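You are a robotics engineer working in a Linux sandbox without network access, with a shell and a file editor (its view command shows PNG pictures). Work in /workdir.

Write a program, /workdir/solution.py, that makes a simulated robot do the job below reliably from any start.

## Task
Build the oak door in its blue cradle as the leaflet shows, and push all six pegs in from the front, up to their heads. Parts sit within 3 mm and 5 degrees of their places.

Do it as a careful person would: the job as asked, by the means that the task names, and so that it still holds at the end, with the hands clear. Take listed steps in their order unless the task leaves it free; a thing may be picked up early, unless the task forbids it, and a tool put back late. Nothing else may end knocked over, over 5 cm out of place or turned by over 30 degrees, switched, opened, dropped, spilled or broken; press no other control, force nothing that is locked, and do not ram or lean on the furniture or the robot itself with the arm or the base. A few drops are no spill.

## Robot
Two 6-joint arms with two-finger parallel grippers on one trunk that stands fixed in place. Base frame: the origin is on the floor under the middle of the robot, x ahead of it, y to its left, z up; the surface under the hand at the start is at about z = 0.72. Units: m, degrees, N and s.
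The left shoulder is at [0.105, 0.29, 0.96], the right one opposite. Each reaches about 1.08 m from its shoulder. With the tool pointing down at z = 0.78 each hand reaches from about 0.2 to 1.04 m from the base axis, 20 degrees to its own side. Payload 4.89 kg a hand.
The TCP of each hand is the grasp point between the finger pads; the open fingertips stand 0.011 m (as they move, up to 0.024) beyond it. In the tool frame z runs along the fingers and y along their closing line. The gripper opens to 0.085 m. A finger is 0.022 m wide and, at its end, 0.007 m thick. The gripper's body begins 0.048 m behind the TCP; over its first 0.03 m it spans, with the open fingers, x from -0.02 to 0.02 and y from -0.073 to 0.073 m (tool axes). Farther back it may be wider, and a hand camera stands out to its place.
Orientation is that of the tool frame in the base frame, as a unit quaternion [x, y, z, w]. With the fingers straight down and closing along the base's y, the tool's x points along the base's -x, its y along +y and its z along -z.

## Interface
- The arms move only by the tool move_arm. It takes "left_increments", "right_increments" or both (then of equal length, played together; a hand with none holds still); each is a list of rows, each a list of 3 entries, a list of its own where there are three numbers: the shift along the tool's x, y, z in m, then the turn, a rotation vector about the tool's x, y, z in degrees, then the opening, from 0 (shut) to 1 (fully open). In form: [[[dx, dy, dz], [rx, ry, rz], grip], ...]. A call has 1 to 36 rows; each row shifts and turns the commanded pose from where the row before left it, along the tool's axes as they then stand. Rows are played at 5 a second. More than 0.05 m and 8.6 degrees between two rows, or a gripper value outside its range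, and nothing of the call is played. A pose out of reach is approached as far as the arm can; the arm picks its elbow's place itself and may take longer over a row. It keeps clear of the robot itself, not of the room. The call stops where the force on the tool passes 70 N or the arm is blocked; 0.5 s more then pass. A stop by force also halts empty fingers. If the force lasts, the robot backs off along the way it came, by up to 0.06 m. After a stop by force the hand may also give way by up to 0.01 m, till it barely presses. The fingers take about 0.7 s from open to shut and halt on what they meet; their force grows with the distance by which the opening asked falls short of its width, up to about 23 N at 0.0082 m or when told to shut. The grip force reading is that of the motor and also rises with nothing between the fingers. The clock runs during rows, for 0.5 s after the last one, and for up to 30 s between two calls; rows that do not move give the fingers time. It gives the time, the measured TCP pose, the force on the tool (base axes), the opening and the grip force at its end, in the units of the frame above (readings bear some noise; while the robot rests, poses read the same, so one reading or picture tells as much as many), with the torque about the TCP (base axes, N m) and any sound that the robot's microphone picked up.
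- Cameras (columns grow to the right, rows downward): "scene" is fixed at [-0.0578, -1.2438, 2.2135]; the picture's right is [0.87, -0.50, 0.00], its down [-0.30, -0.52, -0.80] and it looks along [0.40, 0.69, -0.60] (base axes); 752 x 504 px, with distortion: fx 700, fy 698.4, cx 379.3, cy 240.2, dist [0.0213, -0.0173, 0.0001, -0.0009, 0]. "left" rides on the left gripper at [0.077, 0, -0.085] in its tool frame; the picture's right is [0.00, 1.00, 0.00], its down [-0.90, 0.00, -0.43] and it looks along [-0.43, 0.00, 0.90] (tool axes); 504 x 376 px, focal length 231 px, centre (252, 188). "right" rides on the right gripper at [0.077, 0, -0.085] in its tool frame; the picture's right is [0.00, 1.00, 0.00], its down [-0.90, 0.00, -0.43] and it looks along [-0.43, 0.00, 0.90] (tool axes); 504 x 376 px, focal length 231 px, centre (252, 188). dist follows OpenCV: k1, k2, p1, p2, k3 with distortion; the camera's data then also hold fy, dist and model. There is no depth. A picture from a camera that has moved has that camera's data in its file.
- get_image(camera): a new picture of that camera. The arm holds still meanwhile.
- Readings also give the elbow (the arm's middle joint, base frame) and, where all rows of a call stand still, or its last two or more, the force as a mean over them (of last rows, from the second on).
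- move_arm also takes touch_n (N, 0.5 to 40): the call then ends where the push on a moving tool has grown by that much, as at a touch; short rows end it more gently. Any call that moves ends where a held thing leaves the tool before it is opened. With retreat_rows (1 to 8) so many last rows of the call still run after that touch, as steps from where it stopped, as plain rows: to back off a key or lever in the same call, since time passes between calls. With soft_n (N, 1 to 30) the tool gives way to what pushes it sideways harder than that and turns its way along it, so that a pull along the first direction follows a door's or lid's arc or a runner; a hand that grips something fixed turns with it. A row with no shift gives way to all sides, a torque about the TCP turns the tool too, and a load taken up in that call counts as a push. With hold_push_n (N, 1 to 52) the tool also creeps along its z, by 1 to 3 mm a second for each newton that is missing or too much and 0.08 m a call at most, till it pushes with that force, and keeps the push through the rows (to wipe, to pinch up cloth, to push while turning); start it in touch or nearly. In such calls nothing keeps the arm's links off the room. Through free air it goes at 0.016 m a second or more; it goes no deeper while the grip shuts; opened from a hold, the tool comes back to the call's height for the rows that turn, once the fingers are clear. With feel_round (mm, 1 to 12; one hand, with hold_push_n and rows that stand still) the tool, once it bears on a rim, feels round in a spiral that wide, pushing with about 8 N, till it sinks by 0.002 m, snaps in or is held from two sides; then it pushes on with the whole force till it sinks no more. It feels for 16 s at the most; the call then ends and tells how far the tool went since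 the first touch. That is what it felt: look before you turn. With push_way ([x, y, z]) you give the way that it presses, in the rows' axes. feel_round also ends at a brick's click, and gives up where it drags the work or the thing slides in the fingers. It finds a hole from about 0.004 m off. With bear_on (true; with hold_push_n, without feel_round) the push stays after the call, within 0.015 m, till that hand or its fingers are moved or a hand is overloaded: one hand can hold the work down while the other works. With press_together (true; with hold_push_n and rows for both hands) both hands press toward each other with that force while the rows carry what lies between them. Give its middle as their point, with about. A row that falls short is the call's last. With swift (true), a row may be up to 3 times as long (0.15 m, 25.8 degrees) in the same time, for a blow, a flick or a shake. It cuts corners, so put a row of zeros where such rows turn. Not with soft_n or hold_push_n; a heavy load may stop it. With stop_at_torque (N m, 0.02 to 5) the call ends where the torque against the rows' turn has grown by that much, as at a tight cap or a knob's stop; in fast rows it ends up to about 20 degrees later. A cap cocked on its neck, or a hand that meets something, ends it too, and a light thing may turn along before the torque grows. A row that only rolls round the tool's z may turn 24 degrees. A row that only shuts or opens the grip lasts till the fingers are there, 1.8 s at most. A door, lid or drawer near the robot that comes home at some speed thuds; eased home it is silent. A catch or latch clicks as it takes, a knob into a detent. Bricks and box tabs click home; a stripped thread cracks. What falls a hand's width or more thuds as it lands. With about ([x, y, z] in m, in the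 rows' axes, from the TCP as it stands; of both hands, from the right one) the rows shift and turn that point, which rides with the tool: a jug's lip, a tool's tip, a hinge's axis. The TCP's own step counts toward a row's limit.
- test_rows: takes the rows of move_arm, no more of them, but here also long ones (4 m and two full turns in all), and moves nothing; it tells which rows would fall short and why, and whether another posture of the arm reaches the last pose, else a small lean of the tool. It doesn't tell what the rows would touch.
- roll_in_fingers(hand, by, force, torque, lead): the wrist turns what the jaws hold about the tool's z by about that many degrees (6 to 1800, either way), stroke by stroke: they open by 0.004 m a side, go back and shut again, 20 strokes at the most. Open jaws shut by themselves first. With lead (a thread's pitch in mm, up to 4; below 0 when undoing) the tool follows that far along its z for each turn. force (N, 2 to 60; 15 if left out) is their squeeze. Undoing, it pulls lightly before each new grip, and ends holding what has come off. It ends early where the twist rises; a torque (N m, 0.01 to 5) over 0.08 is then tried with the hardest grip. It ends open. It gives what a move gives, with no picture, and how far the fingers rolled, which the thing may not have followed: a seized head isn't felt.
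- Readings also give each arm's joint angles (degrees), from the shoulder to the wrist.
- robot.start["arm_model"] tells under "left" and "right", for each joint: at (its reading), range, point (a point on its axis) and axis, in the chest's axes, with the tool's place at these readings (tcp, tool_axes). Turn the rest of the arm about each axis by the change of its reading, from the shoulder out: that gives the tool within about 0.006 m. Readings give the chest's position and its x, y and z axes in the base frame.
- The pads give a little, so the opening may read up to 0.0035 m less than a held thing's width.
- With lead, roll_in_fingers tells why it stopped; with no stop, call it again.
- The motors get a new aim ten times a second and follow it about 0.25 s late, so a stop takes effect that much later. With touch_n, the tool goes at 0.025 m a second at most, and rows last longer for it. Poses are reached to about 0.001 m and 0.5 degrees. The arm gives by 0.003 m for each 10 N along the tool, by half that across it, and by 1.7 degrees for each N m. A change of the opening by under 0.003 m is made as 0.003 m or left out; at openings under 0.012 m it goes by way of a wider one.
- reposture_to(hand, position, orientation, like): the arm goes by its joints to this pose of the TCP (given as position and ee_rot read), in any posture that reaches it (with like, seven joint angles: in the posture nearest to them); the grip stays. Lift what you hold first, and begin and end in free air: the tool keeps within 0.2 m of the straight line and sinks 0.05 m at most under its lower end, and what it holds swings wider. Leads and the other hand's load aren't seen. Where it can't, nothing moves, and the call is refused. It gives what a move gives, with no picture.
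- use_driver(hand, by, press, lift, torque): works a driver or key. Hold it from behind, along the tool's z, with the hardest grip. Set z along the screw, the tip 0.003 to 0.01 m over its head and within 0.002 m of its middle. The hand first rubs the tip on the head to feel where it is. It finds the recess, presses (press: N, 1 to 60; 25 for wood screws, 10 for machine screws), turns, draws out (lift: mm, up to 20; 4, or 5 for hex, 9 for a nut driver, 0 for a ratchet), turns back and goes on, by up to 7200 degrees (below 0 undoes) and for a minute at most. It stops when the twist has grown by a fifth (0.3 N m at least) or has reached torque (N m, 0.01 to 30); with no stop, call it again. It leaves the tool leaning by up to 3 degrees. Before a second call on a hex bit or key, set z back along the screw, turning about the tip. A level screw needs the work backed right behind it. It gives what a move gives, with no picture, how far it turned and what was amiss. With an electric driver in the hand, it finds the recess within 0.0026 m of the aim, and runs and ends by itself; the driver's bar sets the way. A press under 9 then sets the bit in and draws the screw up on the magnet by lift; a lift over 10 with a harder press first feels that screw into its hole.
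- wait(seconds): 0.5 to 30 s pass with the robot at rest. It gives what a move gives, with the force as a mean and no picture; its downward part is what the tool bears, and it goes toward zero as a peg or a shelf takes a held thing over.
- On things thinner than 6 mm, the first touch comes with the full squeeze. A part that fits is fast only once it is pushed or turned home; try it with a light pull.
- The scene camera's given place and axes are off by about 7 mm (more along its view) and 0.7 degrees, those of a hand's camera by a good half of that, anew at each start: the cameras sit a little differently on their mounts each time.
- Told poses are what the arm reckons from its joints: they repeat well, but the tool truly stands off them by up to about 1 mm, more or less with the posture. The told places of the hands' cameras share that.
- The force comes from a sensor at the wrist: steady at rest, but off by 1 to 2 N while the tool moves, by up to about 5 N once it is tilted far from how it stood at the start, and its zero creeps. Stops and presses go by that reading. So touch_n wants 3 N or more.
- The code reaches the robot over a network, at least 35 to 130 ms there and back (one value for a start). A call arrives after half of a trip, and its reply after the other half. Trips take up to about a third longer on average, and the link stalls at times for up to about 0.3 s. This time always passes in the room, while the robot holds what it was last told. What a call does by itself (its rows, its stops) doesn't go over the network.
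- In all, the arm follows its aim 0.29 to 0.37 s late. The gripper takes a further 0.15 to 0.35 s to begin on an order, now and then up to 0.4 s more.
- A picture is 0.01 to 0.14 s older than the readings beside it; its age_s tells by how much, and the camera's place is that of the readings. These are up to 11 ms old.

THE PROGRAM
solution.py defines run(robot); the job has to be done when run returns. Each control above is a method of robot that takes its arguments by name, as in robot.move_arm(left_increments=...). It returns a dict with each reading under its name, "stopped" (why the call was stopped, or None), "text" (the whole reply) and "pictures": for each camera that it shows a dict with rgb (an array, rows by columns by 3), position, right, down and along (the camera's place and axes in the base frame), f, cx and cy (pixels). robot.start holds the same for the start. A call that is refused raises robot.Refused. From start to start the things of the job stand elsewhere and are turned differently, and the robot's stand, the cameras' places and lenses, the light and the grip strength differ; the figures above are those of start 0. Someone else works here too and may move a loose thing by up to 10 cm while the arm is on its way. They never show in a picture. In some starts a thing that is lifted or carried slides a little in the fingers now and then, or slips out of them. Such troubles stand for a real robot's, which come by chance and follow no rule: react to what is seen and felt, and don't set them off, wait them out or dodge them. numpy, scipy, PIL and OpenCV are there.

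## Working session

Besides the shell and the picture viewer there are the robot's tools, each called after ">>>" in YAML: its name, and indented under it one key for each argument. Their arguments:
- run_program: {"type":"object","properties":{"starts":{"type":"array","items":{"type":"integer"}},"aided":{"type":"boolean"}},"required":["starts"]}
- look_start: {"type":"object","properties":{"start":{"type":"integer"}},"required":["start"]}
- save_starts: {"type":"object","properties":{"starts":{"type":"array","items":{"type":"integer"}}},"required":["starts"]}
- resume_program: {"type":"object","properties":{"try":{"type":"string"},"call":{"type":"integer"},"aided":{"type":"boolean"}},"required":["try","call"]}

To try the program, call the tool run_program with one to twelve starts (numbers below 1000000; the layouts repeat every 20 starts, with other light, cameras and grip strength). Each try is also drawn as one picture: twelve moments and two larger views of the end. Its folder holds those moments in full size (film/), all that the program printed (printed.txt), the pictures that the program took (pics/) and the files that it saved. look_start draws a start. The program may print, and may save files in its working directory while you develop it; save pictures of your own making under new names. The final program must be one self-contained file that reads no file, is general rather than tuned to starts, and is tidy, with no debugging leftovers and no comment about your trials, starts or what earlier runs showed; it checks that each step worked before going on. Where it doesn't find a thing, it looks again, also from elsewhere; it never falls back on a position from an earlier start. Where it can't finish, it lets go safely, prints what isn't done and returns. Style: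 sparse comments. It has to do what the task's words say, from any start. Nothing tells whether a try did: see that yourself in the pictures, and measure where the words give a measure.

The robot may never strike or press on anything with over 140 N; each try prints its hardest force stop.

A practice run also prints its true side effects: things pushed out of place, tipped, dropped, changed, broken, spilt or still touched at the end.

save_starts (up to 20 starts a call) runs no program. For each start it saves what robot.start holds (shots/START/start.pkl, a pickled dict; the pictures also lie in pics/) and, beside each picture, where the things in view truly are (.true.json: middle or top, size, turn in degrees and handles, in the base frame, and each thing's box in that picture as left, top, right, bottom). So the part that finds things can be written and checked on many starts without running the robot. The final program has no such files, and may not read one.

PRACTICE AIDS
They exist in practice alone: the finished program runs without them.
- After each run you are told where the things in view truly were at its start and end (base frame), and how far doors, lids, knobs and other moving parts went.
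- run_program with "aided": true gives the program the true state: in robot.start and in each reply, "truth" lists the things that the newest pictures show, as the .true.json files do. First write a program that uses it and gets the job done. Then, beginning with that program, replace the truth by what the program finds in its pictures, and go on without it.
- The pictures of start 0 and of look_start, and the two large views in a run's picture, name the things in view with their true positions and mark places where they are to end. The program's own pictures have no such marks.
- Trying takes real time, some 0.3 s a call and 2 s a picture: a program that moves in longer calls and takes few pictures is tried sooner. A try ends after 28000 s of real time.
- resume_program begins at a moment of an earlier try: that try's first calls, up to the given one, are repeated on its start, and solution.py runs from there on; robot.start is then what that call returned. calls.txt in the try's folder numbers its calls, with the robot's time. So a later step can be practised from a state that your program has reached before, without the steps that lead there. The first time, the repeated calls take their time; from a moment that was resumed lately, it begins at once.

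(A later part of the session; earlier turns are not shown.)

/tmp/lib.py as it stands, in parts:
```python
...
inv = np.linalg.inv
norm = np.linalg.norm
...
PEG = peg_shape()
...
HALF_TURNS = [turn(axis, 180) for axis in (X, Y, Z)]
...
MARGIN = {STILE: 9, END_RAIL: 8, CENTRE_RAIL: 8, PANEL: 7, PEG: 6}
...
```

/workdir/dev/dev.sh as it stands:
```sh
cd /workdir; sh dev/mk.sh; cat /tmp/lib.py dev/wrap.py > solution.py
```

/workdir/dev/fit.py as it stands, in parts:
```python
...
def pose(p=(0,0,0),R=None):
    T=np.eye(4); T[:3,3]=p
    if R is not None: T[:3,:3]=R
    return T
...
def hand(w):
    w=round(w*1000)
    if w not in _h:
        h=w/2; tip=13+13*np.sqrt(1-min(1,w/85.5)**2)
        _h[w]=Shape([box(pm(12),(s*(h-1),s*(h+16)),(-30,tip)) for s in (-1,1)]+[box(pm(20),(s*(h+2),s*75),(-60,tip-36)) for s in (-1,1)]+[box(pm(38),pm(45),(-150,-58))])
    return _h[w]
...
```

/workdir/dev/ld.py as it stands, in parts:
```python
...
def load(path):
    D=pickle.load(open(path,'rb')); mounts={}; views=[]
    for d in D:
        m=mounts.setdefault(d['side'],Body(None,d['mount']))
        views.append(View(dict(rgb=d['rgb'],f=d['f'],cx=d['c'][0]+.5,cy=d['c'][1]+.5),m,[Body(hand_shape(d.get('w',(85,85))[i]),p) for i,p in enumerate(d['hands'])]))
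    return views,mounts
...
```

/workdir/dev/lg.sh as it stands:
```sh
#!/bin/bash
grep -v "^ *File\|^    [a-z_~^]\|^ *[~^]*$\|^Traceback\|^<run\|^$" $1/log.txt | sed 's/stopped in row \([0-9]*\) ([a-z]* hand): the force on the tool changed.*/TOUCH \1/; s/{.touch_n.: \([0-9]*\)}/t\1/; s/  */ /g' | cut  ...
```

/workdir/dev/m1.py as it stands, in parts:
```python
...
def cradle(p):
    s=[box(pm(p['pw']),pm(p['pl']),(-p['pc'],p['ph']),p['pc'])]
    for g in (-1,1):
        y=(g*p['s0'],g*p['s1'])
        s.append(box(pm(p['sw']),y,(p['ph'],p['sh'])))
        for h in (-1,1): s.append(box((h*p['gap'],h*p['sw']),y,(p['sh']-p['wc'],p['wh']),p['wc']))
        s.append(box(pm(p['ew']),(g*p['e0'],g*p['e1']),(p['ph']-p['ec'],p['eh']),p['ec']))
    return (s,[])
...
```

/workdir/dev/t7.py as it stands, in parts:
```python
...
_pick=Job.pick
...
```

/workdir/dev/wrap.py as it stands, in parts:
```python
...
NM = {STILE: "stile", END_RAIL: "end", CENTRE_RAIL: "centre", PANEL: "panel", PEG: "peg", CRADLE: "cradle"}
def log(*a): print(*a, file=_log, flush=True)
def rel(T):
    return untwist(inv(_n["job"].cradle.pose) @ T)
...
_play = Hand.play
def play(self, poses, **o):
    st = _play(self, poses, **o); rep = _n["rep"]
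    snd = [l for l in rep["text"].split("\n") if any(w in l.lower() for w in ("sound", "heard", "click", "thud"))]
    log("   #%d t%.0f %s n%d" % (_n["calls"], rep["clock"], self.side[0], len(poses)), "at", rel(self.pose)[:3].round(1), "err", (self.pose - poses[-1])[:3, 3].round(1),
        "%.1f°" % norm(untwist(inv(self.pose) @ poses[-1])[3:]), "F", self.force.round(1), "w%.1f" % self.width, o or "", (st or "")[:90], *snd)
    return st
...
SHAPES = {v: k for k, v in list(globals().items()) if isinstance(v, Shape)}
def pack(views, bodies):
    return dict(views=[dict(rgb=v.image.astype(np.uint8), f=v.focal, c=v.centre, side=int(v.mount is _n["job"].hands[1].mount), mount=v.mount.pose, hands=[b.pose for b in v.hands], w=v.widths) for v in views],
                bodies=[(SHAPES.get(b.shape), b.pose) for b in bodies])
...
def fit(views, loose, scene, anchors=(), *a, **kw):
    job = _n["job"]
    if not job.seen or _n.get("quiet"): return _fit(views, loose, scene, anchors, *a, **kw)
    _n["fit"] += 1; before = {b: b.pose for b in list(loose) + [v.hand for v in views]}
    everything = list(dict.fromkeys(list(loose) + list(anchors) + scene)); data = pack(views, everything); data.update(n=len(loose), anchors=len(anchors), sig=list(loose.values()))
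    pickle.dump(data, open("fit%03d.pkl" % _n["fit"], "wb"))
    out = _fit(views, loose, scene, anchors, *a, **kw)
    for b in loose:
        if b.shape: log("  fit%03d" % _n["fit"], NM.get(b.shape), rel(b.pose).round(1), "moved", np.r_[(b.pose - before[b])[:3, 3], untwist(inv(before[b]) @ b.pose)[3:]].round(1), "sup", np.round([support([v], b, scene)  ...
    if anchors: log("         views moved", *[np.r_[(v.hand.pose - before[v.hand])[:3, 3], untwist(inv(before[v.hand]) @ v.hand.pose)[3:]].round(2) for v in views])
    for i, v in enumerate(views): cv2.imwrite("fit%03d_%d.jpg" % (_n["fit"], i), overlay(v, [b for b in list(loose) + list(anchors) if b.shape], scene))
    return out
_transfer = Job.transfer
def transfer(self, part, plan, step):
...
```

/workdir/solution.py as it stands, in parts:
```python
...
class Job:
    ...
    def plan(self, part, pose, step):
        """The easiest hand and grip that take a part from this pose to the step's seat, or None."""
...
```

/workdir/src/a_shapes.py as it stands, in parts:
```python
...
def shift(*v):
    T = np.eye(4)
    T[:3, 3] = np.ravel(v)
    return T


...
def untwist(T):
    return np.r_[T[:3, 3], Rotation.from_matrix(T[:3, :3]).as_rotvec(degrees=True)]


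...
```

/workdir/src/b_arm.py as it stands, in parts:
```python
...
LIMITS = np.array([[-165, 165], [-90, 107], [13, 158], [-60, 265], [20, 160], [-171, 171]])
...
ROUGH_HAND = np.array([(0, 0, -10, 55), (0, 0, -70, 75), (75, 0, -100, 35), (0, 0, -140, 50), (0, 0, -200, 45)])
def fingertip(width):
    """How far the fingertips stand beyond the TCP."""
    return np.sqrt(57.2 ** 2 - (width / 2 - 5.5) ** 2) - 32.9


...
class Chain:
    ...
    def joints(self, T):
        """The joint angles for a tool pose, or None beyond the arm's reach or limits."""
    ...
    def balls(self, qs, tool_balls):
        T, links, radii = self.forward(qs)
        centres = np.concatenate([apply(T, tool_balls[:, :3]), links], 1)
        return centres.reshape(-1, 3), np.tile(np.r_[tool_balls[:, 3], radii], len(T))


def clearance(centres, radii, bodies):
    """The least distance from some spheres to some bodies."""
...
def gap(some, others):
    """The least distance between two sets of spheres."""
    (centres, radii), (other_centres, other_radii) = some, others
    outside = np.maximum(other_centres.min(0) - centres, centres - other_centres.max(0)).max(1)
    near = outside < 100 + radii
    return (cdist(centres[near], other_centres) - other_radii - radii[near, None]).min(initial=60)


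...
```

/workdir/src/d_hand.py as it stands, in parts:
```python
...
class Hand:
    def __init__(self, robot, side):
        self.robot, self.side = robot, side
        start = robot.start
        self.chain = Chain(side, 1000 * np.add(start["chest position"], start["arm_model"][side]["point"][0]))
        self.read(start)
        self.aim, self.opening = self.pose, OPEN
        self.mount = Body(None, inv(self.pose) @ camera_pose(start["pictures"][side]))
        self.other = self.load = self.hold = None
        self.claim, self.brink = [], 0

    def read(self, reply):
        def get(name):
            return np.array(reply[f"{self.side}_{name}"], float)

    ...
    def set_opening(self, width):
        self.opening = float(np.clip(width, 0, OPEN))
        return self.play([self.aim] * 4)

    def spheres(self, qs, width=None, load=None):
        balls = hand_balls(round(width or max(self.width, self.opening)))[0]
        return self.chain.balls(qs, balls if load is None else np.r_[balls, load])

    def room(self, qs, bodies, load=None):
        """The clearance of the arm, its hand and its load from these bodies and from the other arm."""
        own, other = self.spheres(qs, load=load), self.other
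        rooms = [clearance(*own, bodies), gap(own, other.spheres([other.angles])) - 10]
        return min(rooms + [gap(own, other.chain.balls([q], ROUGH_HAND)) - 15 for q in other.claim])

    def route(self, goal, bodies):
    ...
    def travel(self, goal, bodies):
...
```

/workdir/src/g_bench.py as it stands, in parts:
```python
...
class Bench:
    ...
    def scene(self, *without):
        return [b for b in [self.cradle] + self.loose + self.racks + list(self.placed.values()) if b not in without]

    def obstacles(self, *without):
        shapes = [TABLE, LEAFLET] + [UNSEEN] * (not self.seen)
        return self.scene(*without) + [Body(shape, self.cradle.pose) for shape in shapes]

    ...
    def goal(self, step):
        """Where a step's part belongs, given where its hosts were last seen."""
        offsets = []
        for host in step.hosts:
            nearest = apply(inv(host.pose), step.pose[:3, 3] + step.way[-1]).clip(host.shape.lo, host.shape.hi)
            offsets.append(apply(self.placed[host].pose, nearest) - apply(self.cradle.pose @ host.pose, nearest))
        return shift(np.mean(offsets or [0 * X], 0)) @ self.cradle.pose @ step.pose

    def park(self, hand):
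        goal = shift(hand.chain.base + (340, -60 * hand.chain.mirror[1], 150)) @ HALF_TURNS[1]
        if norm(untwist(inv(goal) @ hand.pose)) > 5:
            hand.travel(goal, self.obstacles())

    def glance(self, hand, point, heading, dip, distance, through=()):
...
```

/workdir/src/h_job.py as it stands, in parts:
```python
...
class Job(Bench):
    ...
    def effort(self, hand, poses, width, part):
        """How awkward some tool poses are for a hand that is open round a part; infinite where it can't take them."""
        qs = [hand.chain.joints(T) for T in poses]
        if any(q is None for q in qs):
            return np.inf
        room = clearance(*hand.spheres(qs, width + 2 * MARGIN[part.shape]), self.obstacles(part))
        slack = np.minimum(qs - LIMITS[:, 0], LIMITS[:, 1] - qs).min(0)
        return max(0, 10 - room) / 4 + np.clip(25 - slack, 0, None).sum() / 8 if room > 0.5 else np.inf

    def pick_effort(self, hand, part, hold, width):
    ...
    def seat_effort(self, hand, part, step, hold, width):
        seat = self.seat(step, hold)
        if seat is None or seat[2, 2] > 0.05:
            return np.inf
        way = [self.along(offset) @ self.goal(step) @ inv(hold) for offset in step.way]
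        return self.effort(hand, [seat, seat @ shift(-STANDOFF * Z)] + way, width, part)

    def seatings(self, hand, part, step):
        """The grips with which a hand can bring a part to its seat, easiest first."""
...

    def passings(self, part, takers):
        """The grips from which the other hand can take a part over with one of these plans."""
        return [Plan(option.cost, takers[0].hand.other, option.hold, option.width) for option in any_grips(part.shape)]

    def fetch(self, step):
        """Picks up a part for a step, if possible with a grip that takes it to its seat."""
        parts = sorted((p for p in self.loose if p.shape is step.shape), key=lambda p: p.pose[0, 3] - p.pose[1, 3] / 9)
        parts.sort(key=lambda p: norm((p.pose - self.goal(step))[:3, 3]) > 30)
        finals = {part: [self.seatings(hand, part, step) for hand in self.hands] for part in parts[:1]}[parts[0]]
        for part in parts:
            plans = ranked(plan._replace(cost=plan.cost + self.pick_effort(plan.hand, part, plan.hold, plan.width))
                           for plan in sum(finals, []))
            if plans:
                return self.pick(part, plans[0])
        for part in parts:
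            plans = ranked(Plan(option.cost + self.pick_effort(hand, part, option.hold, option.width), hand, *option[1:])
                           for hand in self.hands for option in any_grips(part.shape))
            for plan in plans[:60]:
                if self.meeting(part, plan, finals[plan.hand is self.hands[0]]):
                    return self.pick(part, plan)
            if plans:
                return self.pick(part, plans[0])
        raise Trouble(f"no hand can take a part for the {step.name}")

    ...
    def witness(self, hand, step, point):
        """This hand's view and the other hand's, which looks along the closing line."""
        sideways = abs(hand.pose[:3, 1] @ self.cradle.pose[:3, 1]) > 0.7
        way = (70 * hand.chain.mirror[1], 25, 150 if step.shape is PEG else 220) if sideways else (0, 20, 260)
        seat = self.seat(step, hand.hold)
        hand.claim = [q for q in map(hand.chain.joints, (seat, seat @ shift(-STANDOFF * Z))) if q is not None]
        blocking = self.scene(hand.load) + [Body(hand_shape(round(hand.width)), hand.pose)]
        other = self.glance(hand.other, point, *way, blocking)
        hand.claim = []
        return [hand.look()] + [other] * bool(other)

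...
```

```bash
cd /workdir && python3 - <<'E'
def sub(path,a,b,n=1):
    s=open(path).read(); assert s.count(a)>=1,(path,a); open(path,'w').write(s.replace(a,b) if n==0 else s.replace(a,b,n))
D='src/d_hand.py'; G='src/g_bench.py'; H='src/h_job.py'
sub(D,'''        own, other = self.spheres(qs, load=load), self.other
        rooms = [clearance(*own, bodies), gap(own, other.spheres([other.angles])) - 10]
        return min(rooms + [gap(own, other.chain.balls([q], ROUGH_HAND)) - 15 for q in other.claim])
''','''        own, other = self.spheres(qs, load=load), self.other
        return min(clearance(*own, bodies), gap(own, other.spheres([other.angles] + other.claim)) - 10)
''')
sub(D,'''        self.other = self.load''','''        self.rest = shift(self.chain.base + (320, 20 * self.chain.mirror[1], 150)) @ HALF_TURNS[1]
        self.parked = self.spheres([self.chain.joints(self.rest)])
        self.other = self.load''')
sub(G,'''        goal = shift(hand.chain.base + (340, -60 * hand.chain.mirror[1], 150)) @ HALF_TURNS[1]
        if norm(untwist(inv(goal) @ hand.pose)) > 5:
            hand.travel(goal, self.obstacles())
''','''        if norm(untwist(inv(hand.rest) @ hand.pose)) > 5:
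            hand.travel(hand.rest, self.obstacles())
''')
sub(H,'''        room = clearance(*hand.spheres(qs, width + 2 * MARGIN[part.shape]), self.obstacles(part))
        slack = np.minimum(qs - LIMITS[:, 0], LIMITS[:, 1] - qs).min(0)
        return max(0, 10 - room) / 4 + np.clip(25 - slack, 0, None).sum() / 8 if room > 0.5 else np.inf
''','''        spheres = hand.spheres(qs, width + 2 * MARGIN[part.shape])
        room = min(clearance(*spheres, self.obstacles(part)), gap(spheres, hand.other.parked) - 25)
        if room < 0.5:
            return np.inf
        slack = np.minimum(qs - LIMITS[:, 0], LIMITS[:, 1] - qs).min(0)
        across = max(0, -poses[0][1, 3] * hand.chain.mirror[1])
        return max(0, 10 - room) / 4 + np.clip(25 - slack, 0, None).sum() / 8 + across / 300
''')
sub(H,'seat[2, 2] > 0.05','seat[2, 2] > -0.25')
s=open(H).read(); i=s.index('    def passings'); j=s.index('    def fetch'); open(H,'w').write(s[:i]+s[j:])
sub(H,'{part: [self.seatings(hand, part, step) for hand in self.hands] for part in parts[:1]}[parts[0]]','[self.seatings(hand, parts[0], step) for hand in self.hands]')
W='dev/wrap.py'
s=open(W).read(); i=s.index('_transfer = '); j=s.index('_init = ')
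s=s[:i]+'''_pick = Job.pick
def pick(self, part, plan):
    G = part.pose @ inv(plan.hold)
    log("== pick", NM[part.shape], plan.hand.side, "giver" * bool(plan.hand.other.load), "cost %.1f w%.0f z" % (plan.cost, plan.width), G[:3, 2], "cam", G[:3, 0], "real %.0fs" % (time.time() - _n["t0"]))
    return _pick(self, part, plan)
Job.pick = pick
_place = Job.place
def place(self, hand, step):
    G = self.goal(step) @ inv(hand.hold); log("== place", step.name, hand.side, "z", G[:3, 2], "cam", G[:3, 0]); return _place(self, hand, step)
Job.place = place
_fif = Job.find_in_fingers
def fif(self, hand, views):
    b = hand.load.pose; pads = hand.pose @ shift((fingertip(hand.width) - 8) * Z); out = _fif(self, hand, views)
    log("  slid", untwist(inv(pads) @ hand.load.pose @ inv(b) @ pads)[[0, 2, 4]].round(1), "views", len(views)); return out
Job.find_in_fingers = fif
_insert = Job.insert
def insert(self, hand, step, aside):
    ok = _insert(self, hand, step, aside); log("  INSERT", step.name, "ok" if ok else "MISS", "goal", rel(self.goal(step))[:3].round(1), "part", rel(hand.load.pose)[:3].round(1)); return ok
Job.insert = insert
_check = Job.check
def check(self, step, part):
    _check(self, step, part); log("  CHECK", step.name, "ok" if step in self.placed else "BAD", untwist(inv(self.goal(step)) @ part.pose).round(1))
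Job.check = check
def dump_state(job, name):
    st = dict(cradle=job.cradle.pose.tolist(), loose=[(SHAPES[b.shape], b.pose.tolist()) for b in job.loose], racks=[(SHAPES[b.shape], b.pose.tolist()) for b in job.racks],
              placed={s.name: b.pose.tolist() for s, b in job.placed.items()}, call=_n["calls"],
              hands=[dict(mount=h.mount.pose.tolist(), aim=h.aim.tolist(), opening=h.opening, brink=h.brink, load=job.loose.index(h.load) if h.load else None, hold=None if h.hold is None else h.hold.tolist()) for h in job.hands])
    pickle.dump(st, open(name, "wb"))
_advance = Job.advance
def advance(self, step):
    dump_state(self, "state%03d.pkl" % _n["calls"]); return _advance(self, step)
Job.advance = advance
_tour = Job.tour
def tour(self):
    dump_state(self, "state%03d.pkl" % _n["calls"]) if self.loose else None
    v = _tour(self); _n["tours"] = _n.get("tours", 0) + 1; d = pack(v, self.scene()); d["truth"] = _n.get("truth"); pickle.dump(d, open("tour%d.pkl" % _n["tours"], "wb")); return v
Job.tour = tour
'''+s[j:]
s=s.replace('''        if b.shape: log("  fit%03d"''','''        if b.shape and b is list(loose)[0]: log("  fit%03d"''').replace('''    if anchors: log("         views moved"''','''    if 0: log("         views moved"''').replace('if b.shape], scene))','if b.shape], list(loose)[:1] + scene))')
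s=s.replace('''    st = _play(self, poses, **o); rep = _n["rep"]''','''    try: st = _play(self, poses, **o)
    except Trouble: log("   #%d lost at" % _n["calls"], rel(self.pose)[:3].round(0), _n["rep"]["stopped"], "of", len(poses), "thud" * ("thud" in _n["rep"]["text"])); raise
    rep = _n["rep"]''')
open(W,'w').write(s)
E
cat > dev/sum.sh <<'E'
#!/bin/bash
# one-line-per-event summary
for d in "$@"; do echo "## $d $(tail -1 $d/log.txt)"; awk '/^== pick/{p=$3" "$4" "$5} /slid/{s=$0; gsub(/[\[\]]/," ",s); split(s,a," "); if (a[2]^2+a[3]^2>9||a[4]^2>25||a[6]<2) print "  ["p"]" $0} /MISS|BAD|TROUBLE|lost at|Error|thud|stopped in row.*(block|passed)/{print "  ["p"] " $0} /CHECK.* ok/{n++} END{print "  placed",n}' $d/log.txt | sed 's/  */ /g' | cut -c1-170; done
E
chmod +x dev/sum.sh; sh dev/dev.sh; export OMP_NUM_THREADS=1 OPENBLAS_NUM_THREADS=1; (timeout 500 python3 dev/t7.py 0 1 2 3 > /tmp/o1 2>&1 &  timeout 500 python3 dev/t7.py 4 5 6 13 > /tmp/o2 2>&1; wait); cat /tmp/o1 /tmp/o2 | sed 's/ 25 / /g' | cut -c1-300
```

```text
0 | l0.0 (12 12 260) | l0.0 (70 370) | l2.2 (70 220) | l0.0 (58 310) | l2.1 (40 20 300) | l6.6 (12 20 260) | l1.1 (24 20 300) | l3.3 (58 300) | l3.3 (58 300) | l3.3 (82 240) | l3.3 (70 360) | l3.4 (70 300) | l3.5 (82 240) 21.4
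1 | l0.0 (-0 20 300) | l0.0 (70 260) | l2.9 (70 220) | l0.0 (58 310) | l4.7 (-0 20 260) | r4.4 (0 20 260) | l1.0 (-0 20 300) | l3.7 (70 300) | r3.6 (-70 300) | r3.3 (-70 300) | l4.1 (82 240) | r3.6 (-82 240) | r3.4 (-82 240) 23.5
2 | l0.0 (-0 12 260) | l0.0 (70 260) | l2.4 (70 220) | l0.0 (58 310) | l0.1 (24 20 260) | l2.5 (12 20 260) | l0.0 (12 12 260) | l3.3 (58 300) | l3.3 (58 300) | l3.3 (82 240) | l3.5 (70 300) | l3.6 (82 240) | l3.7 (82 240) 21.9
3 | l0.0 (-0 12 260) | l0.0 (70 310) | l3.6 (70 220) | l0.0 (58 310) | l3.7 (24 20 260) | r0.6 >l4.3 (12 20 260) | l1.8 (12 20 260) | l3.3 (70 300) | l3.4 (70 300) | l3.5 (82 240) | l3.6 (70 300) | l3.7 (82 240) | r3.6 (-82 240) 22.4
4 | r0.3 (0 12 260) | l0.0 (70 260) | r6.7 (-12 20 260) | l2.0 (70 310) | r6.3 (0 20 260) | r3.0 (-12 20 260) | r2.1 (-12 20 260) | r3.3 (-82 240) | r3.3 (-70 300) | r3.3 (-70 300) | r3.3 (-82 240) | r3.3 (-82 240) | r3.3 (-82 240) 22.8
5 | l0.0 (12 12 260) | l0.0 (70 310) | l1.1 (70 220) | l0.0 (58 310) | l0.0 (40 20 260) | l0.0 (24 20 260) | l0.0 (24 20 300) | l3.8 (58 300) | l3.3 (58 300) | l3.3 (82 240) | l3.3 (70 300) | l3.3 (82 240) | l3.4 (82 240) 24.8
6 | l1.2 (-0 12 260) | l0.0 (70 260) | l3.3 (70 220) | l0.0 (58 310) | l1.6 (24 20 260) | l6.6 (-0 20 260) | l0.0 (12 20 300) | l3.4 (58 300) | l3.5 (58 300) | r3.4 (-70 300) | l3.8 (82 240) | l3.9 (82 240) | r3.4 (-82 240) 22.3
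13 | l2.1 (-0 20 300) | l0.0 (70 260) | l4.4 (70 220) | l0.0 (58 310) | l7.2 (12 20 260) | r0.5 >l6.8 (-0 20 260) | l2.1 (12 20 260) | l3.6 (70 300) | l3.7 (70 300) | r3.3 (-70 300) | l4.0 (82 240) | r3.8 (-82 240) | r3.3 (-82 240) 23.2
```

```bash
cd /workdir && python3 - <<'E'
def sub(path,a,b,n=1):
    s=open(path).read(); assert s.count(a)>=1,(path,a); open(path,'w').write(s.replace(a,b) if n==0 else s.replace(a,b,n))
G='src/g_bench.py'; H='src/h_job.py'
sub(H,'(70 * hand.chain.mirror[1], 25, 150 if step.shape is PEG else 220)','(76 * hand.chain.mirror[1], 22, 200)')
sub(G,'''        if norm(untwist(inv(hand.rest) @ hand.pose)) > 5:
            hand.travel(hand.rest, self.obstacles())
''','''        if norm(untwist(inv(hand.rest) @ hand.pose)) > 5:
            hand.travel(hand.rest, self.obstacles())
        if self.seen and hand.opening > 25:
            hand.set_opening(20)
''')
E
sh dev/dev.sh; export OMP_NUM_THREADS=1 OPENBLAS_NUM_THREADS=1; (timeout 500 python3 dev/t7.py 0 1  > /tmp/o1 2>&1 &  timeout 500 python3 dev/t7.py 4 5 > /tmp/o2 2>&1; wait); cat /tmp/o1 /tmp/o2 | sed 's/ 22 / /g' | cut -c1-300
```

```text
0 | l0.0 (12 12 260) | l0.0 (64 350) | l2.2 (76 240) | l0.0 (64 290) | l2.1 (24 4 260) | l6.6 (12 20 260) | l1.1 (24 20 300) | l3.3 (64 290) | l3.3 (64 290) | l3.3 (76 240) | l3.3 (64 350) | l3.4 (76 240) | l3.5 (76 240) 20.5
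1 | l0.0 (-0 20 300) | l0.0 (76 290) | l2.9 (76 290) | l0.0 (64 290) | l4.7 (-0 20 260) | r4.4 (0 20 260) | l1.0 (-0 20 300) | l3.7 (64 290) | r3.6 (-64 290) | r3.3 (-64 290) | l4.1 (76 240) | r3.6 (-76 240) | r3.4 (-76 240) 20.8
4 | r0.3 (0 12 260) | l0.0 (76 290) | r6.7 (-12 20 260) | l2.0 (64 290) | r6.3 (0 20 260) | r3.0 (-12 20 260) | r2.1 (-12 20 260) | r3.3 (-76 240) | r3.3 (-64 290) | r3.3 (-64 290) | r3.3 (-76 240) | r3.3 (-76 240) | r3.3 (-76 240) 22.2
5 | l0.0 (12 12 260) | l0.0 (76 290) | l1.1 (76 240) | l0.0 (64 290) | l0.0 (40 20 260) | l0.0 (24 20 260) | l0.0 (24 20 300) | l3.8 (64 290) | l3.3 (64 290) | l3.3 (76 240) | l3.3 (76 290) | l3.3 (76 240) | l3.4 (76 240) 21.5
```

>>> run_program:
  starts: [0,1,2,3,4,5,13]

```text
start 0: the program ran to its end; ended at 411 s after 167 calls; force stops 0; side effects: none; picture: runs/012_start0/film.png
truly, at the start (base frame, m): grooved door stile middle [0.76, 0.354, 0.742], turned -92.0 degrees; grooved door stile middle [0.683, 0.317, 0.742], turned -91.0 degrees; end door rail middle [0.71, 0.64, 0.823], turned -90.0 degrees; centre door rail middle [0.91, 0.64, 0.823], turned -90.0 degrees; end door rail middle [0.81, 0.64, 0.823], turned -90.0 degrees; raised door panel middle [0.84, 0.03, 0.798], turned -90.0 degrees; raised door panel middle [0.92, 0.03, 0.798], turned -90.0 degrees; square headed peg middle [0.741, 0.115, 0.753], turned -90.0 degrees; square headed peg middle [0.741, 0.077, 0.753], turned -90.0 degrees; square headed peg middle [0.741, 0.039, 0.753], turned -90.0 degrees; square headed peg middle [0.741, 0.001, 0.753], turned -90.0 degrees; square headed peg middle [0.741, -0.037, 0.753], turned -90.0 degrees; square headed peg middle [0.741, -0.075, 0.753], turned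 -90.0 degrees
truly, at the end (base frame, m): grooved door stile middle [0.89, 0.351, 0.792], turned -90.0 degrees; grooved door stile middle [0.683, 0.317, 0.742], turned -91.0 degrees; end door rail middle [0.891, 0.508, 0.88], turned -89.0 degrees; centre door rail middle [0.891, 0.351, 0.88], turned -90.0 degrees; end door rail middle [0.89, 0.194, 0.88], turned 90.0 degrees; raised door panel middle [0.891, 0.429, 0.879], turned 90.0 degrees; raised door panel middle [0.865, -0.148, 0.792], turned 91.0 degrees; square headed peg middle [0.741, 0.115, 0.753], turned -90.0 degrees; square headed peg middle [0.741, 0.077, 0.753], turned -90.0 degrees; square headed peg middle [0.741, 0.039, 0.753], turned -90.0 degrees; square headed peg middle [0.741, 0.001, 0.753], turned -90.0 degrees; square headed peg middle [0.741, -0.037, 0.753], turned -90.0 degrees; square headed peg middle [0.741, -0.075, 0.753], turned -90.0 degrees
 recent call last):
  File "solution.py", line 1368, in run
    try: _run(Spy(robot))
         ~~~~^^^^^^^^^^^^
  File "solution.py", line 1264, in run
    job.take_stock()
    ~~~~~~~~~~~~~~^^
  File "solution.py", line 988, in take_stock
    raise SystemError("take_stock")
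SystemError: take_stock

start 1: the program ran to its end; ended at 790 s after 356 calls; force stops 0; side effects: door peg is still touched; picture: runs/012_start1/film.png
truly, at the start (base frame, m): grooved door stile middle [0.738, 0.156, 0.742], turned -104.0 degrees; grooved door stile middle [0.619, 0.093, 0.742], turned -101.0 degrees; end door rail middle [0.66, 0.39, 0.823], turned -90.0 degrees; centre door rail middle [0.86, 0.39, 0.823], turned -90.0 degrees; end door rail middle [0.76, 0.39, 0.823], turned -90.0 degrees; raised door panel middle [0.79, -0.22, 0.798], turned -90.0 degrees; raised door panel middle [0.87, -0.22, 0.798], turned -90.0 degrees; square headed peg middle [0.691, -0.135, 0.753], turned -90.0 degrees; square headed peg middle [0.691, -0.173, 0.753], turned -90.0 degrees; square headed peg middle [0.691, -0.211, 0.753], turned -90.0 degrees; square headed peg middle [0.691, -0.249, 0.753], turned -90.0 degrees; square headed peg middle [0.691, -0.287, 0.753], turned -90.0 degrees; square headed peg middle [0.691, -0.325, 0.753], turned -90.0 degrees
truly, at the end (base frame, m): grooved door stile middle [0.84, 0.1, 0.792], turned -90.0 degrees; grooved door stile middle [0.84, 0.1, 0.967], turned -90.0 degrees; end door rail middle [0.84, 0.257, 0.88], turned -90.0 degrees; centre door rail middle [0.84, 0.1, 0.88], turned -90.0 degrees; end door rail middle [0.84, -0.058, 0.88], turned 90.0 degrees; raised door panel middle [0.84, 0.178, 0.879], turned -90.0 degrees; raised door panel middle [0.84, 0.02, 0.879], turned -90.0 degrees; square headed peg middle [0.829, 0.258, 0.798], turned -90.0 degrees; square headed peg middle [0.832, 0.1, 0.798], turned -90.0 degrees; square headed peg middle [0.832, -0.057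, 0.798], turned -90.0 degrees; square headed peg middle [0.832, 0.257, 0.962], turned -88.0 degrees; square headed peg middle [0.642, 0.002, 1.03], turned -84.0 degrees; square headed peg middle [0.691, -0.325, 0.753], turned -90.0 degrees
 recent call last):
  File "solution.py", line 1368, in run
    try: _run(Spy(robot))
         ~~~~^^^^^^^^^^^^
  File "solution.py", line 1264, in run
    job.take_stock()
    ~~~~~~~~~~~~~~^^
  File "solution.py", line 988, in take_stock
    raise SystemError("take_stock")
SystemError: take_stock

start 2: the program ran to its end; ended at 780 s after 334 calls; force stops 0; side effects: none; picture: runs/012_start2/film.png
truly, at the start (base frame, m): grooved door stile middle [0.716, 0.345, 0.742], turned -97.0 degrees; grooved door stile middle [0.625, 0.341, 0.742], turned -100.0 degrees; end door rail middle [0.66, 0.59, 0.823], turned -90.0 degrees; centre door rail middle [0.86, 0.59, 0.823], turned -90.0 degrees; end door rail middle [0.76, 0.59, 0.823], turned -90.0 degrees; raised door panel middle [0.79, -0.02, 0.798], turned -90.0 degrees; raised door panel middle [0.87, -0.02, 0.798], turned -90.0 degrees; square headed peg middle [0.691, 0.065, 0.753], turned -90.0 degrees; square headed peg middle [0.691, 0.027, 0.753], turned -90.0 degrees; square headed peg middle [0.691, -0.011, 0.753], turned -90.0 degrees; square headed peg middle [0.691, -0.049, 0.753], turned -90.0 degrees; square headed peg middle [0.691, -0.087, 0.753], turned -90.0 degrees; square headed peg middle [0.691, -0.125, 0.753], turned -90.0 degrees
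truly, at the end (base frame, m): grooved door stile middle [0.84, 0.299, 0.792], turned -90.0 degrees; grooved door stile middle [0.84, 0.298, 0.967], turned -90.0 degrees; end door rail middle [0.84, 0.456, 0.88], turned -90.0 degrees; centre door rail middle [0.84, 0.299, 0.88], turned -90.0 degrees; end door rail middle [0.84, 0.141, 0.88], turned 90.0 degrees; raised door panel middle [0.84, 0.377, 0.879], turned -90.0 degrees; raised door panel middle [0.84, 0.219, 0.879], turned -90.0 degrees; square headed peg middle [0.832, 0.456, 0.798], turned -90.0 degrees; square headed peg middle [0.832, 0.299, 0.798], turned -90.0 degrees; square headed peg middle [0.832, 0.142, 0.798], turned -90.0 degrees; square headed peg middle [0.832, 0.456, 0.962], turned -91.0 degrees; square headed peg middle [0.832, 0.299, 0.962], turned -90.0 degrees; square headed peg middle [0.832, 0.141, 0.962], turned -90.0 degrees

start 3: the program ran to its end; ended at 988 s after 424 calls; force stops 0; side effects: door peg is still touched; picture: runs/012_start3/film.png
truly, at the start (base frame, m): grooved door stile middle [0.799, 0.225, 0.742], turned -98.0 degrees; grooved door stile middle [0.707, 0.282, 0.742], turned -89.0 degrees; end door rail middle [0.71, 0.54, 0.823], turned -90.0 degrees; centre door rail middle [0.91, 0.54, 0.823], turned -90.0 degrees; end door rail middle [0.81, 0.54, 0.823], turned -90.0 degrees; raised door panel middle [0.84, -0.07, 0.798], turned -90.0 degrees; raised door panel middle [0.92, -0.07, 0.798], turned -90.0 degrees; square headed peg middle [0.741, 0.015, 0.753], turned -90.0 degrees; square headed peg middle [0.741, -0.023, 0.753], turned -90.0 degrees; square headed peg middle [0.741, -0.061, 0.753], turned -90.0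 degrees; square headed peg middle [0.741, -0.099, 0.753], turned -90.0 degrees; square headed peg middle [0.741, -0.137, 0.753], turned -90.0 degrees; square headed peg middle [0.741, -0.175, 0.753], turned -90.0 degrees
truly, at the end (base frame, m): grooved door stile middle [0.89, 0.25, 0.792], turned -90.0 degrees; grooved door stile middle [0.89, 0.25, 0.967], turned -90.0 degrees; end door rail middle [0.89, 0.408, 0.88], turned -90.0 degrees; centre door rail middle [0.89, 0.25, 0.88], turned -90.0 degrees; end door rail middle [0.89, 0.093, 0.88], turned 90.0 degrees; raised door panel middle [0.89, 0.172, 0.879], turned -90.0 degrees; raised door panel middle [0.92, -0.07, 0.798], turned -90.0 degrees; square headed peg middle [0.882, 0.408, 0.798], turned -90.0 degrees; square headed peg middle [0.88, 0.25, 0.798], turned -90.0 degrees; square headed peg middle [0.882, 0.093, 0.798], turned -90.0 degrees; square headed peg middle [0.394, 0.441, 1.078], turned -90.0 degrees; square headed peg middle [0.741, -0.137, 0.753], turned -90.0 degrees; square headed peg middle [0.741, -0.175, 0.753], turned -90.0 degrees
 recent call last):
  File "solution.py", line 1368, in run
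    try: _run(Spy(robot))
         ~~~~^^^^^^^^^^^^
  File "solution.py", line 1264, in run
    job.take_stock()
    ~~~~~~~~~~~~~~^^
  File "solution.py", line 988, in take_stock
    raise SystemError("take_stock")
SystemError: take_stock

start 4: the program ran to its end; ended at 294 s after 148 calls; force stops 0; side effects: none; picture: runs/012_start4/film.png
truly, at the start (base frame, m): grooved door stile middle [0.767, -0.119, 0.742], turned -91.0 degrees; grooved door stile middle [0.677, -0.142, 0.742], turned -85.0 degrees; end door rail middle [0.71, 0.14, 0.823], turned -90.0 degrees; centre door rail middle [0.91, 0.14, 0.823], turned -90.0 degrees; end door rail middle [0.81, 0.14, 0.823], turned -90.0 degrees; raised door panel middle [0.84, -0.47, 0.798], turned -90.0 degrees; raised door panel middle [0.92, -0.47, 0.798], turned -90.0 degrees; square headed peg middle [0.741, -0.385, 0.753], turned -90.0 degrees; square headed peg middle [0.741, -0.423, 0.753], turned -90.0 degrees; square headed peg middle [0.741, -0.461, 0.753], turned -90.0 degrees; square headed peg middle [0.741, -0.499, 0.753], turned -90.0 degrees; square headed peg middle [0.741, -0.537, 0.753], turned -90.0 degrees; square headed peg middle [0.741, -0.575, 0.753], turned -90.0 degrees
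truly, at the end (base frame, m): grooved door stile middle [0.89, -0.151, 0.792], turned -90.0 degrees; grooved door stile middle [0.677, -0.142, 0.742], turned -85.0 degrees; end door rail middle [0.89, 0.007, 0.88], turned -89.0 degrees; centre door rail middle [0.91, 0.14, 0.823], turned -90.0 degrees; end door rail middle [0.889, -0.308, 0.88], turned 90.0 degrees; raised door panel middle [0.84, -0.47, 0.798], turned -90.0 degrees; raised door panel middle [0.92, -0.47, 0.798], turned -90.0 degrees; square headed peg middle [0.741, -0.385, 0.753], turned -90.0 degrees; square headed peg middle [0.741, -0.423, 0.753], turned -90.0 degrees; square headed peg middle [0.741, -0.461, 0.753], turned -90.0 degrees; square headed peg middle [0.741, -0.499, 0.753], turned -90.0 degrees; square headed peg middle [0.741, -0.537, 0.753], turned -90.0 degrees; square headed peg middle [0.741, -0.575, 0.753], turned -90.0 degrees
 recent call last):
  File "solution.py", line 1368, in run
    try: _run(Spy(robot))
         ~~~~^^^^^^^^^^^^
  File "solution.py", line 1264, in run
    job.take_stock()
    ~~~~~~~~~~~~~~^^
  File "solution.py", line 988, in take_stock
    raise SystemError("take_stock")
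SystemError: take_stock

start 5: the program ran to its end; ended at 731 s after 310 calls; force stops 1, the hardest at 91 N; side effects: none; picture: runs/012_start5/film.png
truly, at the start (base frame, m): grooved door stile middle [0.617, 0.467, 0.742], turned -91.0 degrees; grooved door stile middle [0.525, 0.415, 0.742], turned -75.0 degrees; end door rail middle [0.56, 0.69, 0.823], turned -90.0 degrees; centre door rail middle [0.76, 0.69, 0.823], turned -90.0 degrees; end door rail middle [0.66, 0.69, 0.823], turned -90.0 degrees; raised door panel middle [0.69, 0.08, 0.798], turned -90.0 degrees; raised door panel middle [0.77, 0.08, 0.798], turned -90.0 degrees; square headed peg middle [0.591, 0.165, 0.753], turned -90.0 degrees; square headed peg middle [0.591, 0.127, 0.753], turned -90.0 degrees; square headed peg middle [0.591, 0.089, 0.753], turned -90.0 degrees; square headed peg middle [0.591, 0.051, 0.753], turned -90.0 degrees; square headed peg middle [0.591, 0.013, 0.753], turned -90.0 degrees; square headed peg middle [0.591, -0.025, 0.753], turned -90.0 degrees
truly, at the end (base frame, m): grooved door stile middle [0.74, 0.401, 0.792], turned -90.0 degrees; grooved door stile middle [0.74, 0.4, 0.967], turned -90.0 degrees; end door rail middle [0.74, 0.558, 0.88], turned -90.0 degrees; centre door rail middle [0.74, 0.401, 0.88], turned -90.0 degrees; end door rail middle [0.74, 0.243, 0.88], turned 90.0 degrees; raised door panel middle [0.74, 0.48, 0.879], turned -90.0 degrees; raised door panel middle [0.74, 0.322, 0.879], turned -90.0 degrees; square headed peg middle [0.732, 0.558, 0.798], turned -89.0 degrees; square headed peg middle [0.732, 0.401, 0.798], turned -90.0 degrees; square headed peg middle [0.732, 0.243, 0.798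], turned -90.0 degrees; square headed peg middle [0.731, 0.557, 0.962], turned -88.0 degrees; square headed peg middle [0.732, 0.4, 0.962], turned -90.0 degrees; square headed peg middle [0.59, -0.025, 0.753], turned -94.0 degrees; door leaflet middle [0.958, 0.169, 0.853], turned -93.0 degrees
n.py", line 674, in travel
    raise Trouble(f"the {self.side} hand was stopped: {stopped}")
<run_path>.Trouble: the left hand was stopped: stopped in row 3 (left hand): the force on the tool passed its limit at 91 N (the readings are from after the stop); the commanded pose is now the measured one

start 13: the program ran to its end; ended at 906 s after 397 calls; force stops 0; side effects: none; picture: runs/012_start13/film.png
truly, at the start (base frame, m): grooved door stile middle [0.802, 0.097, 0.742], turned -88.0 degrees; grooved door stile middle [0.658, 0.15, 0.742], turned -113.0 degrees; end door rail middle [0.71, 0.44, 0.823], turned -90.0 degrees; centre door rail middle [0.91, 0.44, 0.823], turned -90.0 degrees; end door rail middle [0.81, 0.44, 0.823], turned -90.0 degrees; raised door panel middle [0.84, -0.17, 0.798], turned -90.0 degrees; raised door panel middle [0.92, -0.17, 0.798], turned -90.0 degrees; square headed peg middle [0.741, -0.085, 0.753], turned -90.0 degrees; square headed peg middle [0.741, -0.123, 0.753], turned -90.0 degrees; square headed peg middle [0.741, -0.161, 0.753], turned -90.0 degrees; square headed peg middle [0.741, -0.199, 0.753], turned -90.0 degrees; square headed peg middle [0.741, -0.237, 0.753], turned -90.0 degrees; square headed peg middle [0.741, -0.275, 0.753], turned -90.0 degrees
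truly, at the end (base frame, m): grooved door stile middle [0.89, 0.15, 0.792], turned -90.0 degrees; grooved door stile middle [0.89, 0.15, 0.967], turned -90.0 degrees; end door rail middle [0.89, 0.308, 0.88], turned -90.0 degrees; centre door rail middle [0.89, 0.15, 0.88], turned -90.0 degrees; end door rail middle [0.89, -0.008, 0.88], turned 90.0 degrees; raised door panel middle [0.89, 0.228, 0.879], turned -90.0 degrees; raised door panel middle [0.89, 0.07, 0.879], turned 90.0 degrees; square headed peg middle [0.882, 0.307, 0.798], turned -89.0 degrees; square headed peg middle [0.882, 0.15, 0.798], turned -90.0 degrees; square headed peg middle [0.882, -0.008, 0.798], turned -90.0 degrees; square headed peg middle [0.882, 0.308, 0.962], turned -91.0 degrees; square headed peg middle [0.881, 0.15, 0.962], turned -89.0 degrees; square headed peg middle [0.882, -0.007, 0.962], turned -90.0 degrees
```

```bash
cd /workdir && dev/sum.sh runs/012_*
```

```text
## runs/012_start0 done real 274s
 [panel left cost] !! TROUBLE the part slipped out of the fingers
 [panel left cost] #148 lost at [ -37. -193. 408.] stopped in row 6 (left hand): the held thing left the tool; the commanded pose is now the measured one of 13 thud
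 [panel left cost] raise SystemError("take_stock")
 [panel left cost] SystemError: take_stock
 placed 5
## runs/012_start1 done real 477s
 [panel right cost] CHECK right panel BAD [ 0.4 0.8 1.9 -0.4 0.1 0.2]
 [stile left cost] INSERT upper stile MISS goal [ 0.2 -0.1 247.6] part [ 0.6 -0.4 277.9]
 [peg left cost] slid [-1. 0. 11.] views 2
 [peg left cost] slid [ 1. -3. -8.3] views 2
 [peg right cost] !! TROUBLE the right hand has no free way
 [peg right cost] raise SystemError("take_stock")
 [peg right cost] SystemError: take_stock
 placed 11
## runs/012_start13 done real 509s
 [panel left cost] CHECK left panel BAD [ 0.7 0.1 1.7 0.4 -0.4 0.1]
 [panel right giver] slid [-6. -4. 1.2] views 2
 [panel left giver] slid [ 2. -4. -0.] views 2
 [peg left cost] slid [-1. -0. 5.5] views 2
 [peg right cost] slid [-1. -1. 5.5] views 2
 placed 13
## runs/012_start2 done real 458s
 [peg left cost] slid [ 0. -1. 5.5] views 2
 [peg left cost] slid [ 0. -1. 5.5] views 2
 placed 13
## runs/012_start3 done real 566s
 [panel left cost] CHECK left panel BAD [-0.1 0.1 2. 0.1 0. -0.1]
 [panel left cost] CHECK left panel BAD [ 0.2 0.7 1.9 0.3 -0. -0. ]
 [panel left cost] CHECK left panel BAD [ 0.2 0. 2.1 0.3 -0. -0. ]
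 [panel left cost] CHECK left panel BAD [ 0.1 0.7 2. 0.4 0. -0. ]
 [panel left cost] INSERT right panel MISS goal [ -0. -78.6 159.6] part [ 0.5 -79.6 296.9]
 [panel left cost] slid [ 0. -0. -7.1] views 2
 [panel left giver] slid [4. 2. 4.8] views 2
 [peg left cost] slid [ 5. 4. -22.1] views 2
 [peg left cost] INSERT upper left peg MISS goal [ -8.7 157.4 242.3] part [-18.1 156.7 243.8]
 [peg left cost] slid [ -5. -4. -11.] views 2
 [peg left cost] !! TROUBLE the hands can't pass the part
 [peg left cost] raise SystemError("take_stock")
 [peg left cost] SystemError: take_stock
 placed 9
## runs/012_start4 done real 202s
 [stile right cost] INSERT lower stile MISS goal [-0. 0. 72.5] part [ -0.8 -0.3 104.4]
 [stile right cost] INSERT lower stile MISS goal [-0. 0. 72.5] part [ -1.4 -0.3 101.9]
 [stile right cost] INSERT lower stile MISS goal [-0. 0. 72.5] part [ -1.1 1.6 104.6]
 [stile right cost] INSERT lower stile MISS goal [-0. 0. 72.5] part [ 0.1 -1.6 105.7]
 [centre left cost] !! TROUBLE the right hand has no free way
 [centre left cost] raise SystemError("take_stock")
 [centre left cost] SystemError: take_stock
 placed 3
## runs/012_start5 done real 417s
 [peg left cost] slid [ 1. -2. 8.3] views 2
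 [peg left cost] slid [-1. -0. -5.5] views 2
 [peg left cost] !! TROUBLE the fingers met something
 [peg left cost] #310 t731 l n27 at [-177.4 -419.3 44.7] err [ -66.5 -793.6 -256.1] 71.5° F [-5.6 -2.9 2. ] w18.8 stopped in row 3 (left hand): the force on the tool pass
 [peg left cost] !! TROUBLE the left hand was stopped: stopped in row 3 (left hand): the force on the tool passed its limit at 91 N (the readings are from after the stop)
 [peg left cost] <run_path>.Trouble: the left hand was stopped: stopped in row 3 (left hand): the force on the tool passed its limit at 91 N (the readings are from after 
 placed 12
```

```bash
cd /workdir && bash dev/lg.sh runs/012_start4 | sed -n '/== pick stile/,/MISS/p' | head -24 | cut -c1-170;  bash dev/lg.sh runs/012_start4 | grep -B7 -A1 "no free way" | head -9 | cut -c1-170; echo; bash dev/lg.sh runs/012_start1 | grep -B6 "no free way" | head -7| cut -c1-170; echo;  bash dev/lg.sh runs/012_start5 | grep -B7 "met something" | head -8| cut -c1-170; bash dev/lg.sh runs/012_start3 | grep -B1 "BAD" | head -2
```

```text
== pick stile right cost 0.3 w22 z [ 0.01 -0. -1. ] cam [-0.03 -1. 0. ] real 56s
 #19 t47 l n4 at [-510.5 589.7 390.5] err [ 0.1 -0.6 0.4] 0.1° F [ 0.7 -0.7 -0.6] w19.6 
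 #20 t51 r n15 at [-124.2 31. 85. ] err [-0.4 -0.4 0.2] 0.2° F [-0.5 0. -0.5] w39.6 
 #22 t56 l n20 at [-288.5 65.6 194.2] err [-0.5 -0.3 -0.4] 0.3° F [-3. -0.2 -0.9] w19.6 
 fit001 stile [-123.9 31.3 23.3 0.1 -0.2 -1.4] moved [-0.5 0. 0.6 0.1 0.1 0.1] sup [[0.79, 135.69], [0.82, 152.52]]
 #24 t57 r n4 at [-124. 31.1 76.3] err [ 0.1 -0.2 -0.1] 0.3° F [-0.2 -0.1 0. ] w39.6 t8 
 #25 t60 r n10 at [-123.7 31.6 41. ] err [0.3 0.2 0.6] 0.3° F [-0.3 0.1 -0.3] w39.6 t8 
 #26 t62 r n4 at [-123.8 31.7 41. ] err [0.2 0.3 0.6] 0.3° F [ 0. 0.4 -0.1] w22.0 
 #27 t67 l n20 at [-510.7 589.6 390.7] err [-0.1 -0.7 0.6] 0.3° F [ 0.8 -0.4 -0.6] w19.6 
 #28 t70 r n11 at [-124.1 31.5 88.5] err [-0.1 0.1 0.1] 0.3° F [-0.2 0.1 -3.5] w22.0 
== place lower stile right z [ 0. -0. -1.] cam [-0. -1. 0.]
 #29 t72 r n7 at [-57.2 -19.1 150.2] err [-0.3 -1. 0. ] 0.5° F [-0.1 1. -3. ] w22.0 
 #30 t74 r n5 at [ -0.2 0.1 150.1] err [-0.4 -0.2 -0.1] 0.2° F [-0.5 0.1 -2.6] w22.0 
 #31 t80 l n24 at [-192. 37.3 209.4] err [-0.9 -0.6 -0.4] 0.2° F [-5.1 -0.2 -1.7] w19.6 
 #32 t82 l n4 at [-145.6 -1.1 209.6] err [-0.6 -0.6 -0.3] 0.2° F [-5. 0.2 -1.2] w19.6 
 slid [ 0. 0. -0.] views 2
 fit002 stile [ -0.4 -0.3 132.6 0.1 1.4 0. ] moved [-0.1 -0.1 0.2 0.1 1.5 -0.2] sup [[0.65, 69.92], [0.75, 174.16]]
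 #35 t84 r n3 at [ -0.4 -0.3 149.7] err [-0.2 -0.8 -0.3] 0.2° F [ 0.2 -0.2 -2.5] w22.0 t6 
 #36 t86 r n9 at [ -0.4 -0.2 130.9] err [-0.2 -0.7 -0.1] 0.2° F [-0.3 0.5 -2.4] w22.0 t6 
 #37 t88 r n20 at [ -0.6 -0.2 122.3] err [-0.4 -0.7 34.3] 0.2° F [-0.4 0.3 -2.5] w22.0 t6 TOUCH 7
 #38 t90 r n16 at [ -1.1 0.1 121.9] err [-0.9 -0.4 33.9] 0.2° F [-1.4 0.7 -1.4] w22.0 t12 TOUCH 5
 INSERT lower stile MISS goal [-0. 0. 72.5] part [ -0.8 -0.3 104.4]
 #126 t257 r n17 at [ -0.6 -152.7 219.6] err [ 0.9 -0.8 2.9] 0.5° F [0.4 1.1 3.3] w22.0 t6 
 INSERT right rail ok goal [ -0.6 -157.8 160.1] part [ -0.4 -158.3 160.9]
 #127 t259 r n4 at [ -0.6 -152.4 218.2] err [ 0.9 -0.5 1.5] 0.5° F [0.6 0.6 0.1] w38.0 
 #128 t261 r n7 at [ -0.5 -133.8 258.5] err [ 1. -0.9 1. ] 0.5° F [ 0.6 0.5 -0.2] w38.0 
 fit013 end [ 0.2 -158.7 160.6 0.7 -0.2 -179.6] moved [ 0.7 -0.9 -0.5 0.1 0.5 0.4] sup [[0.68, 67.44], [0.68, 28.49]]
 CHECK right rail ok [-0.3 0.4 0.5 0.1 0.5 0.4]
== pick centre left cost 2.0 w45 z [ 0.87 -0.01 -0.5 ] cam [-0.5 0. -0.87] real 187s
!! TROUBLE the right hand has no free way
 #131 t267 r n18 at [-507.8 -293.1 391.9] err [ 2.9 -3.4 1.8] 0.3° F [-0.1 0. 0. ] w38.0 

 fit039 peg [-148.4 -387.4 33.4 0. -4. 0.2] moved [-0.2 -0.1 -0.2 -0. -0. 0. ] sup [[0.83, 8.24]]
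 #335 t747 r n4 at [-203.6 -388.4 69.1] err [ 0.3 -0.8 2.1] 0.3° F [ 1.2 -1.1 1.1] w22.4 t8 
 #336 t750 r n10 at [-178.2 -388.4 44.3] err [-0.2 -0.9 2.3] 0.3° F [ 0. -0.7 2.3] w22.4 t8 
 #337 t752 r n4 at [-178.2 -387.8 43.6] err [-0.2 -0.3 1.6] 0.2° F [-0.6 0.5 1.2] w10.4 
 #338 t755 r n9 at [-215.3 -388.6 43.6] err [ 0.7 -1.2 1.5] 0.3° F [ 1.9 -1.1 0.8] w10.4 
== place upper centre peg right z [ 0.67 -0. -0.75] cam [-0.75 -0. -0.67]
!! TROUBLE the right hand has no free way

 CHECK upper centre peg ok [ 0.6 -0.2 -0.9 0. -0.2 -0.1]
== pick peg left cost 3.6 w10 z [ 0.72 -0. -0.69] cam [-0.69 0. -0.72] real 411s
 #304 t720 r n26 at [-371.2 -836.5 395.6] err [-10.6 3.4 5.8] 1.0° F [-1.1 0.8 0.6] w20.4 
 #305 t724 l n15 at [-206.5 -425.5 70.5] err [ 5. -0.7 -2.6] 0.4° F [-1.5 0.9 1. ] w22.0 
 fit038 peg [-149.4 -424.7 33.2 -0. -4.1 -0.2] moved [-0. 0.3 -0. -0. -0. -0. ] sup [[0.84, 8.37]]
 #307 t725 l n4 at [-199.8 -425.1 64.5] err [ 5.2 -0.6 -2.3] 0.4° F [-1.3 0. 1.4] w22.0 t8 
 #308 t728 l n10 at [-177.8 -425.8 44. ] err [ 1.3 -1.2 2.2] 0.2° F [-2.2 0.8 0.4] w22.0 t8 TOUCH 9
!! TROUBLE the fingers met something
 fit015 panel [ 0.3 79. 161.6 0.1 0. -0.1] moved [ 0.7 0.1 -0.1 0.1 0. -0.1] sup [[0.69, 30.54], [0.49, 45.26]]
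 CHECK left panel BAD [-0.1 0.1 2. 0.1 0. -0.1]
```

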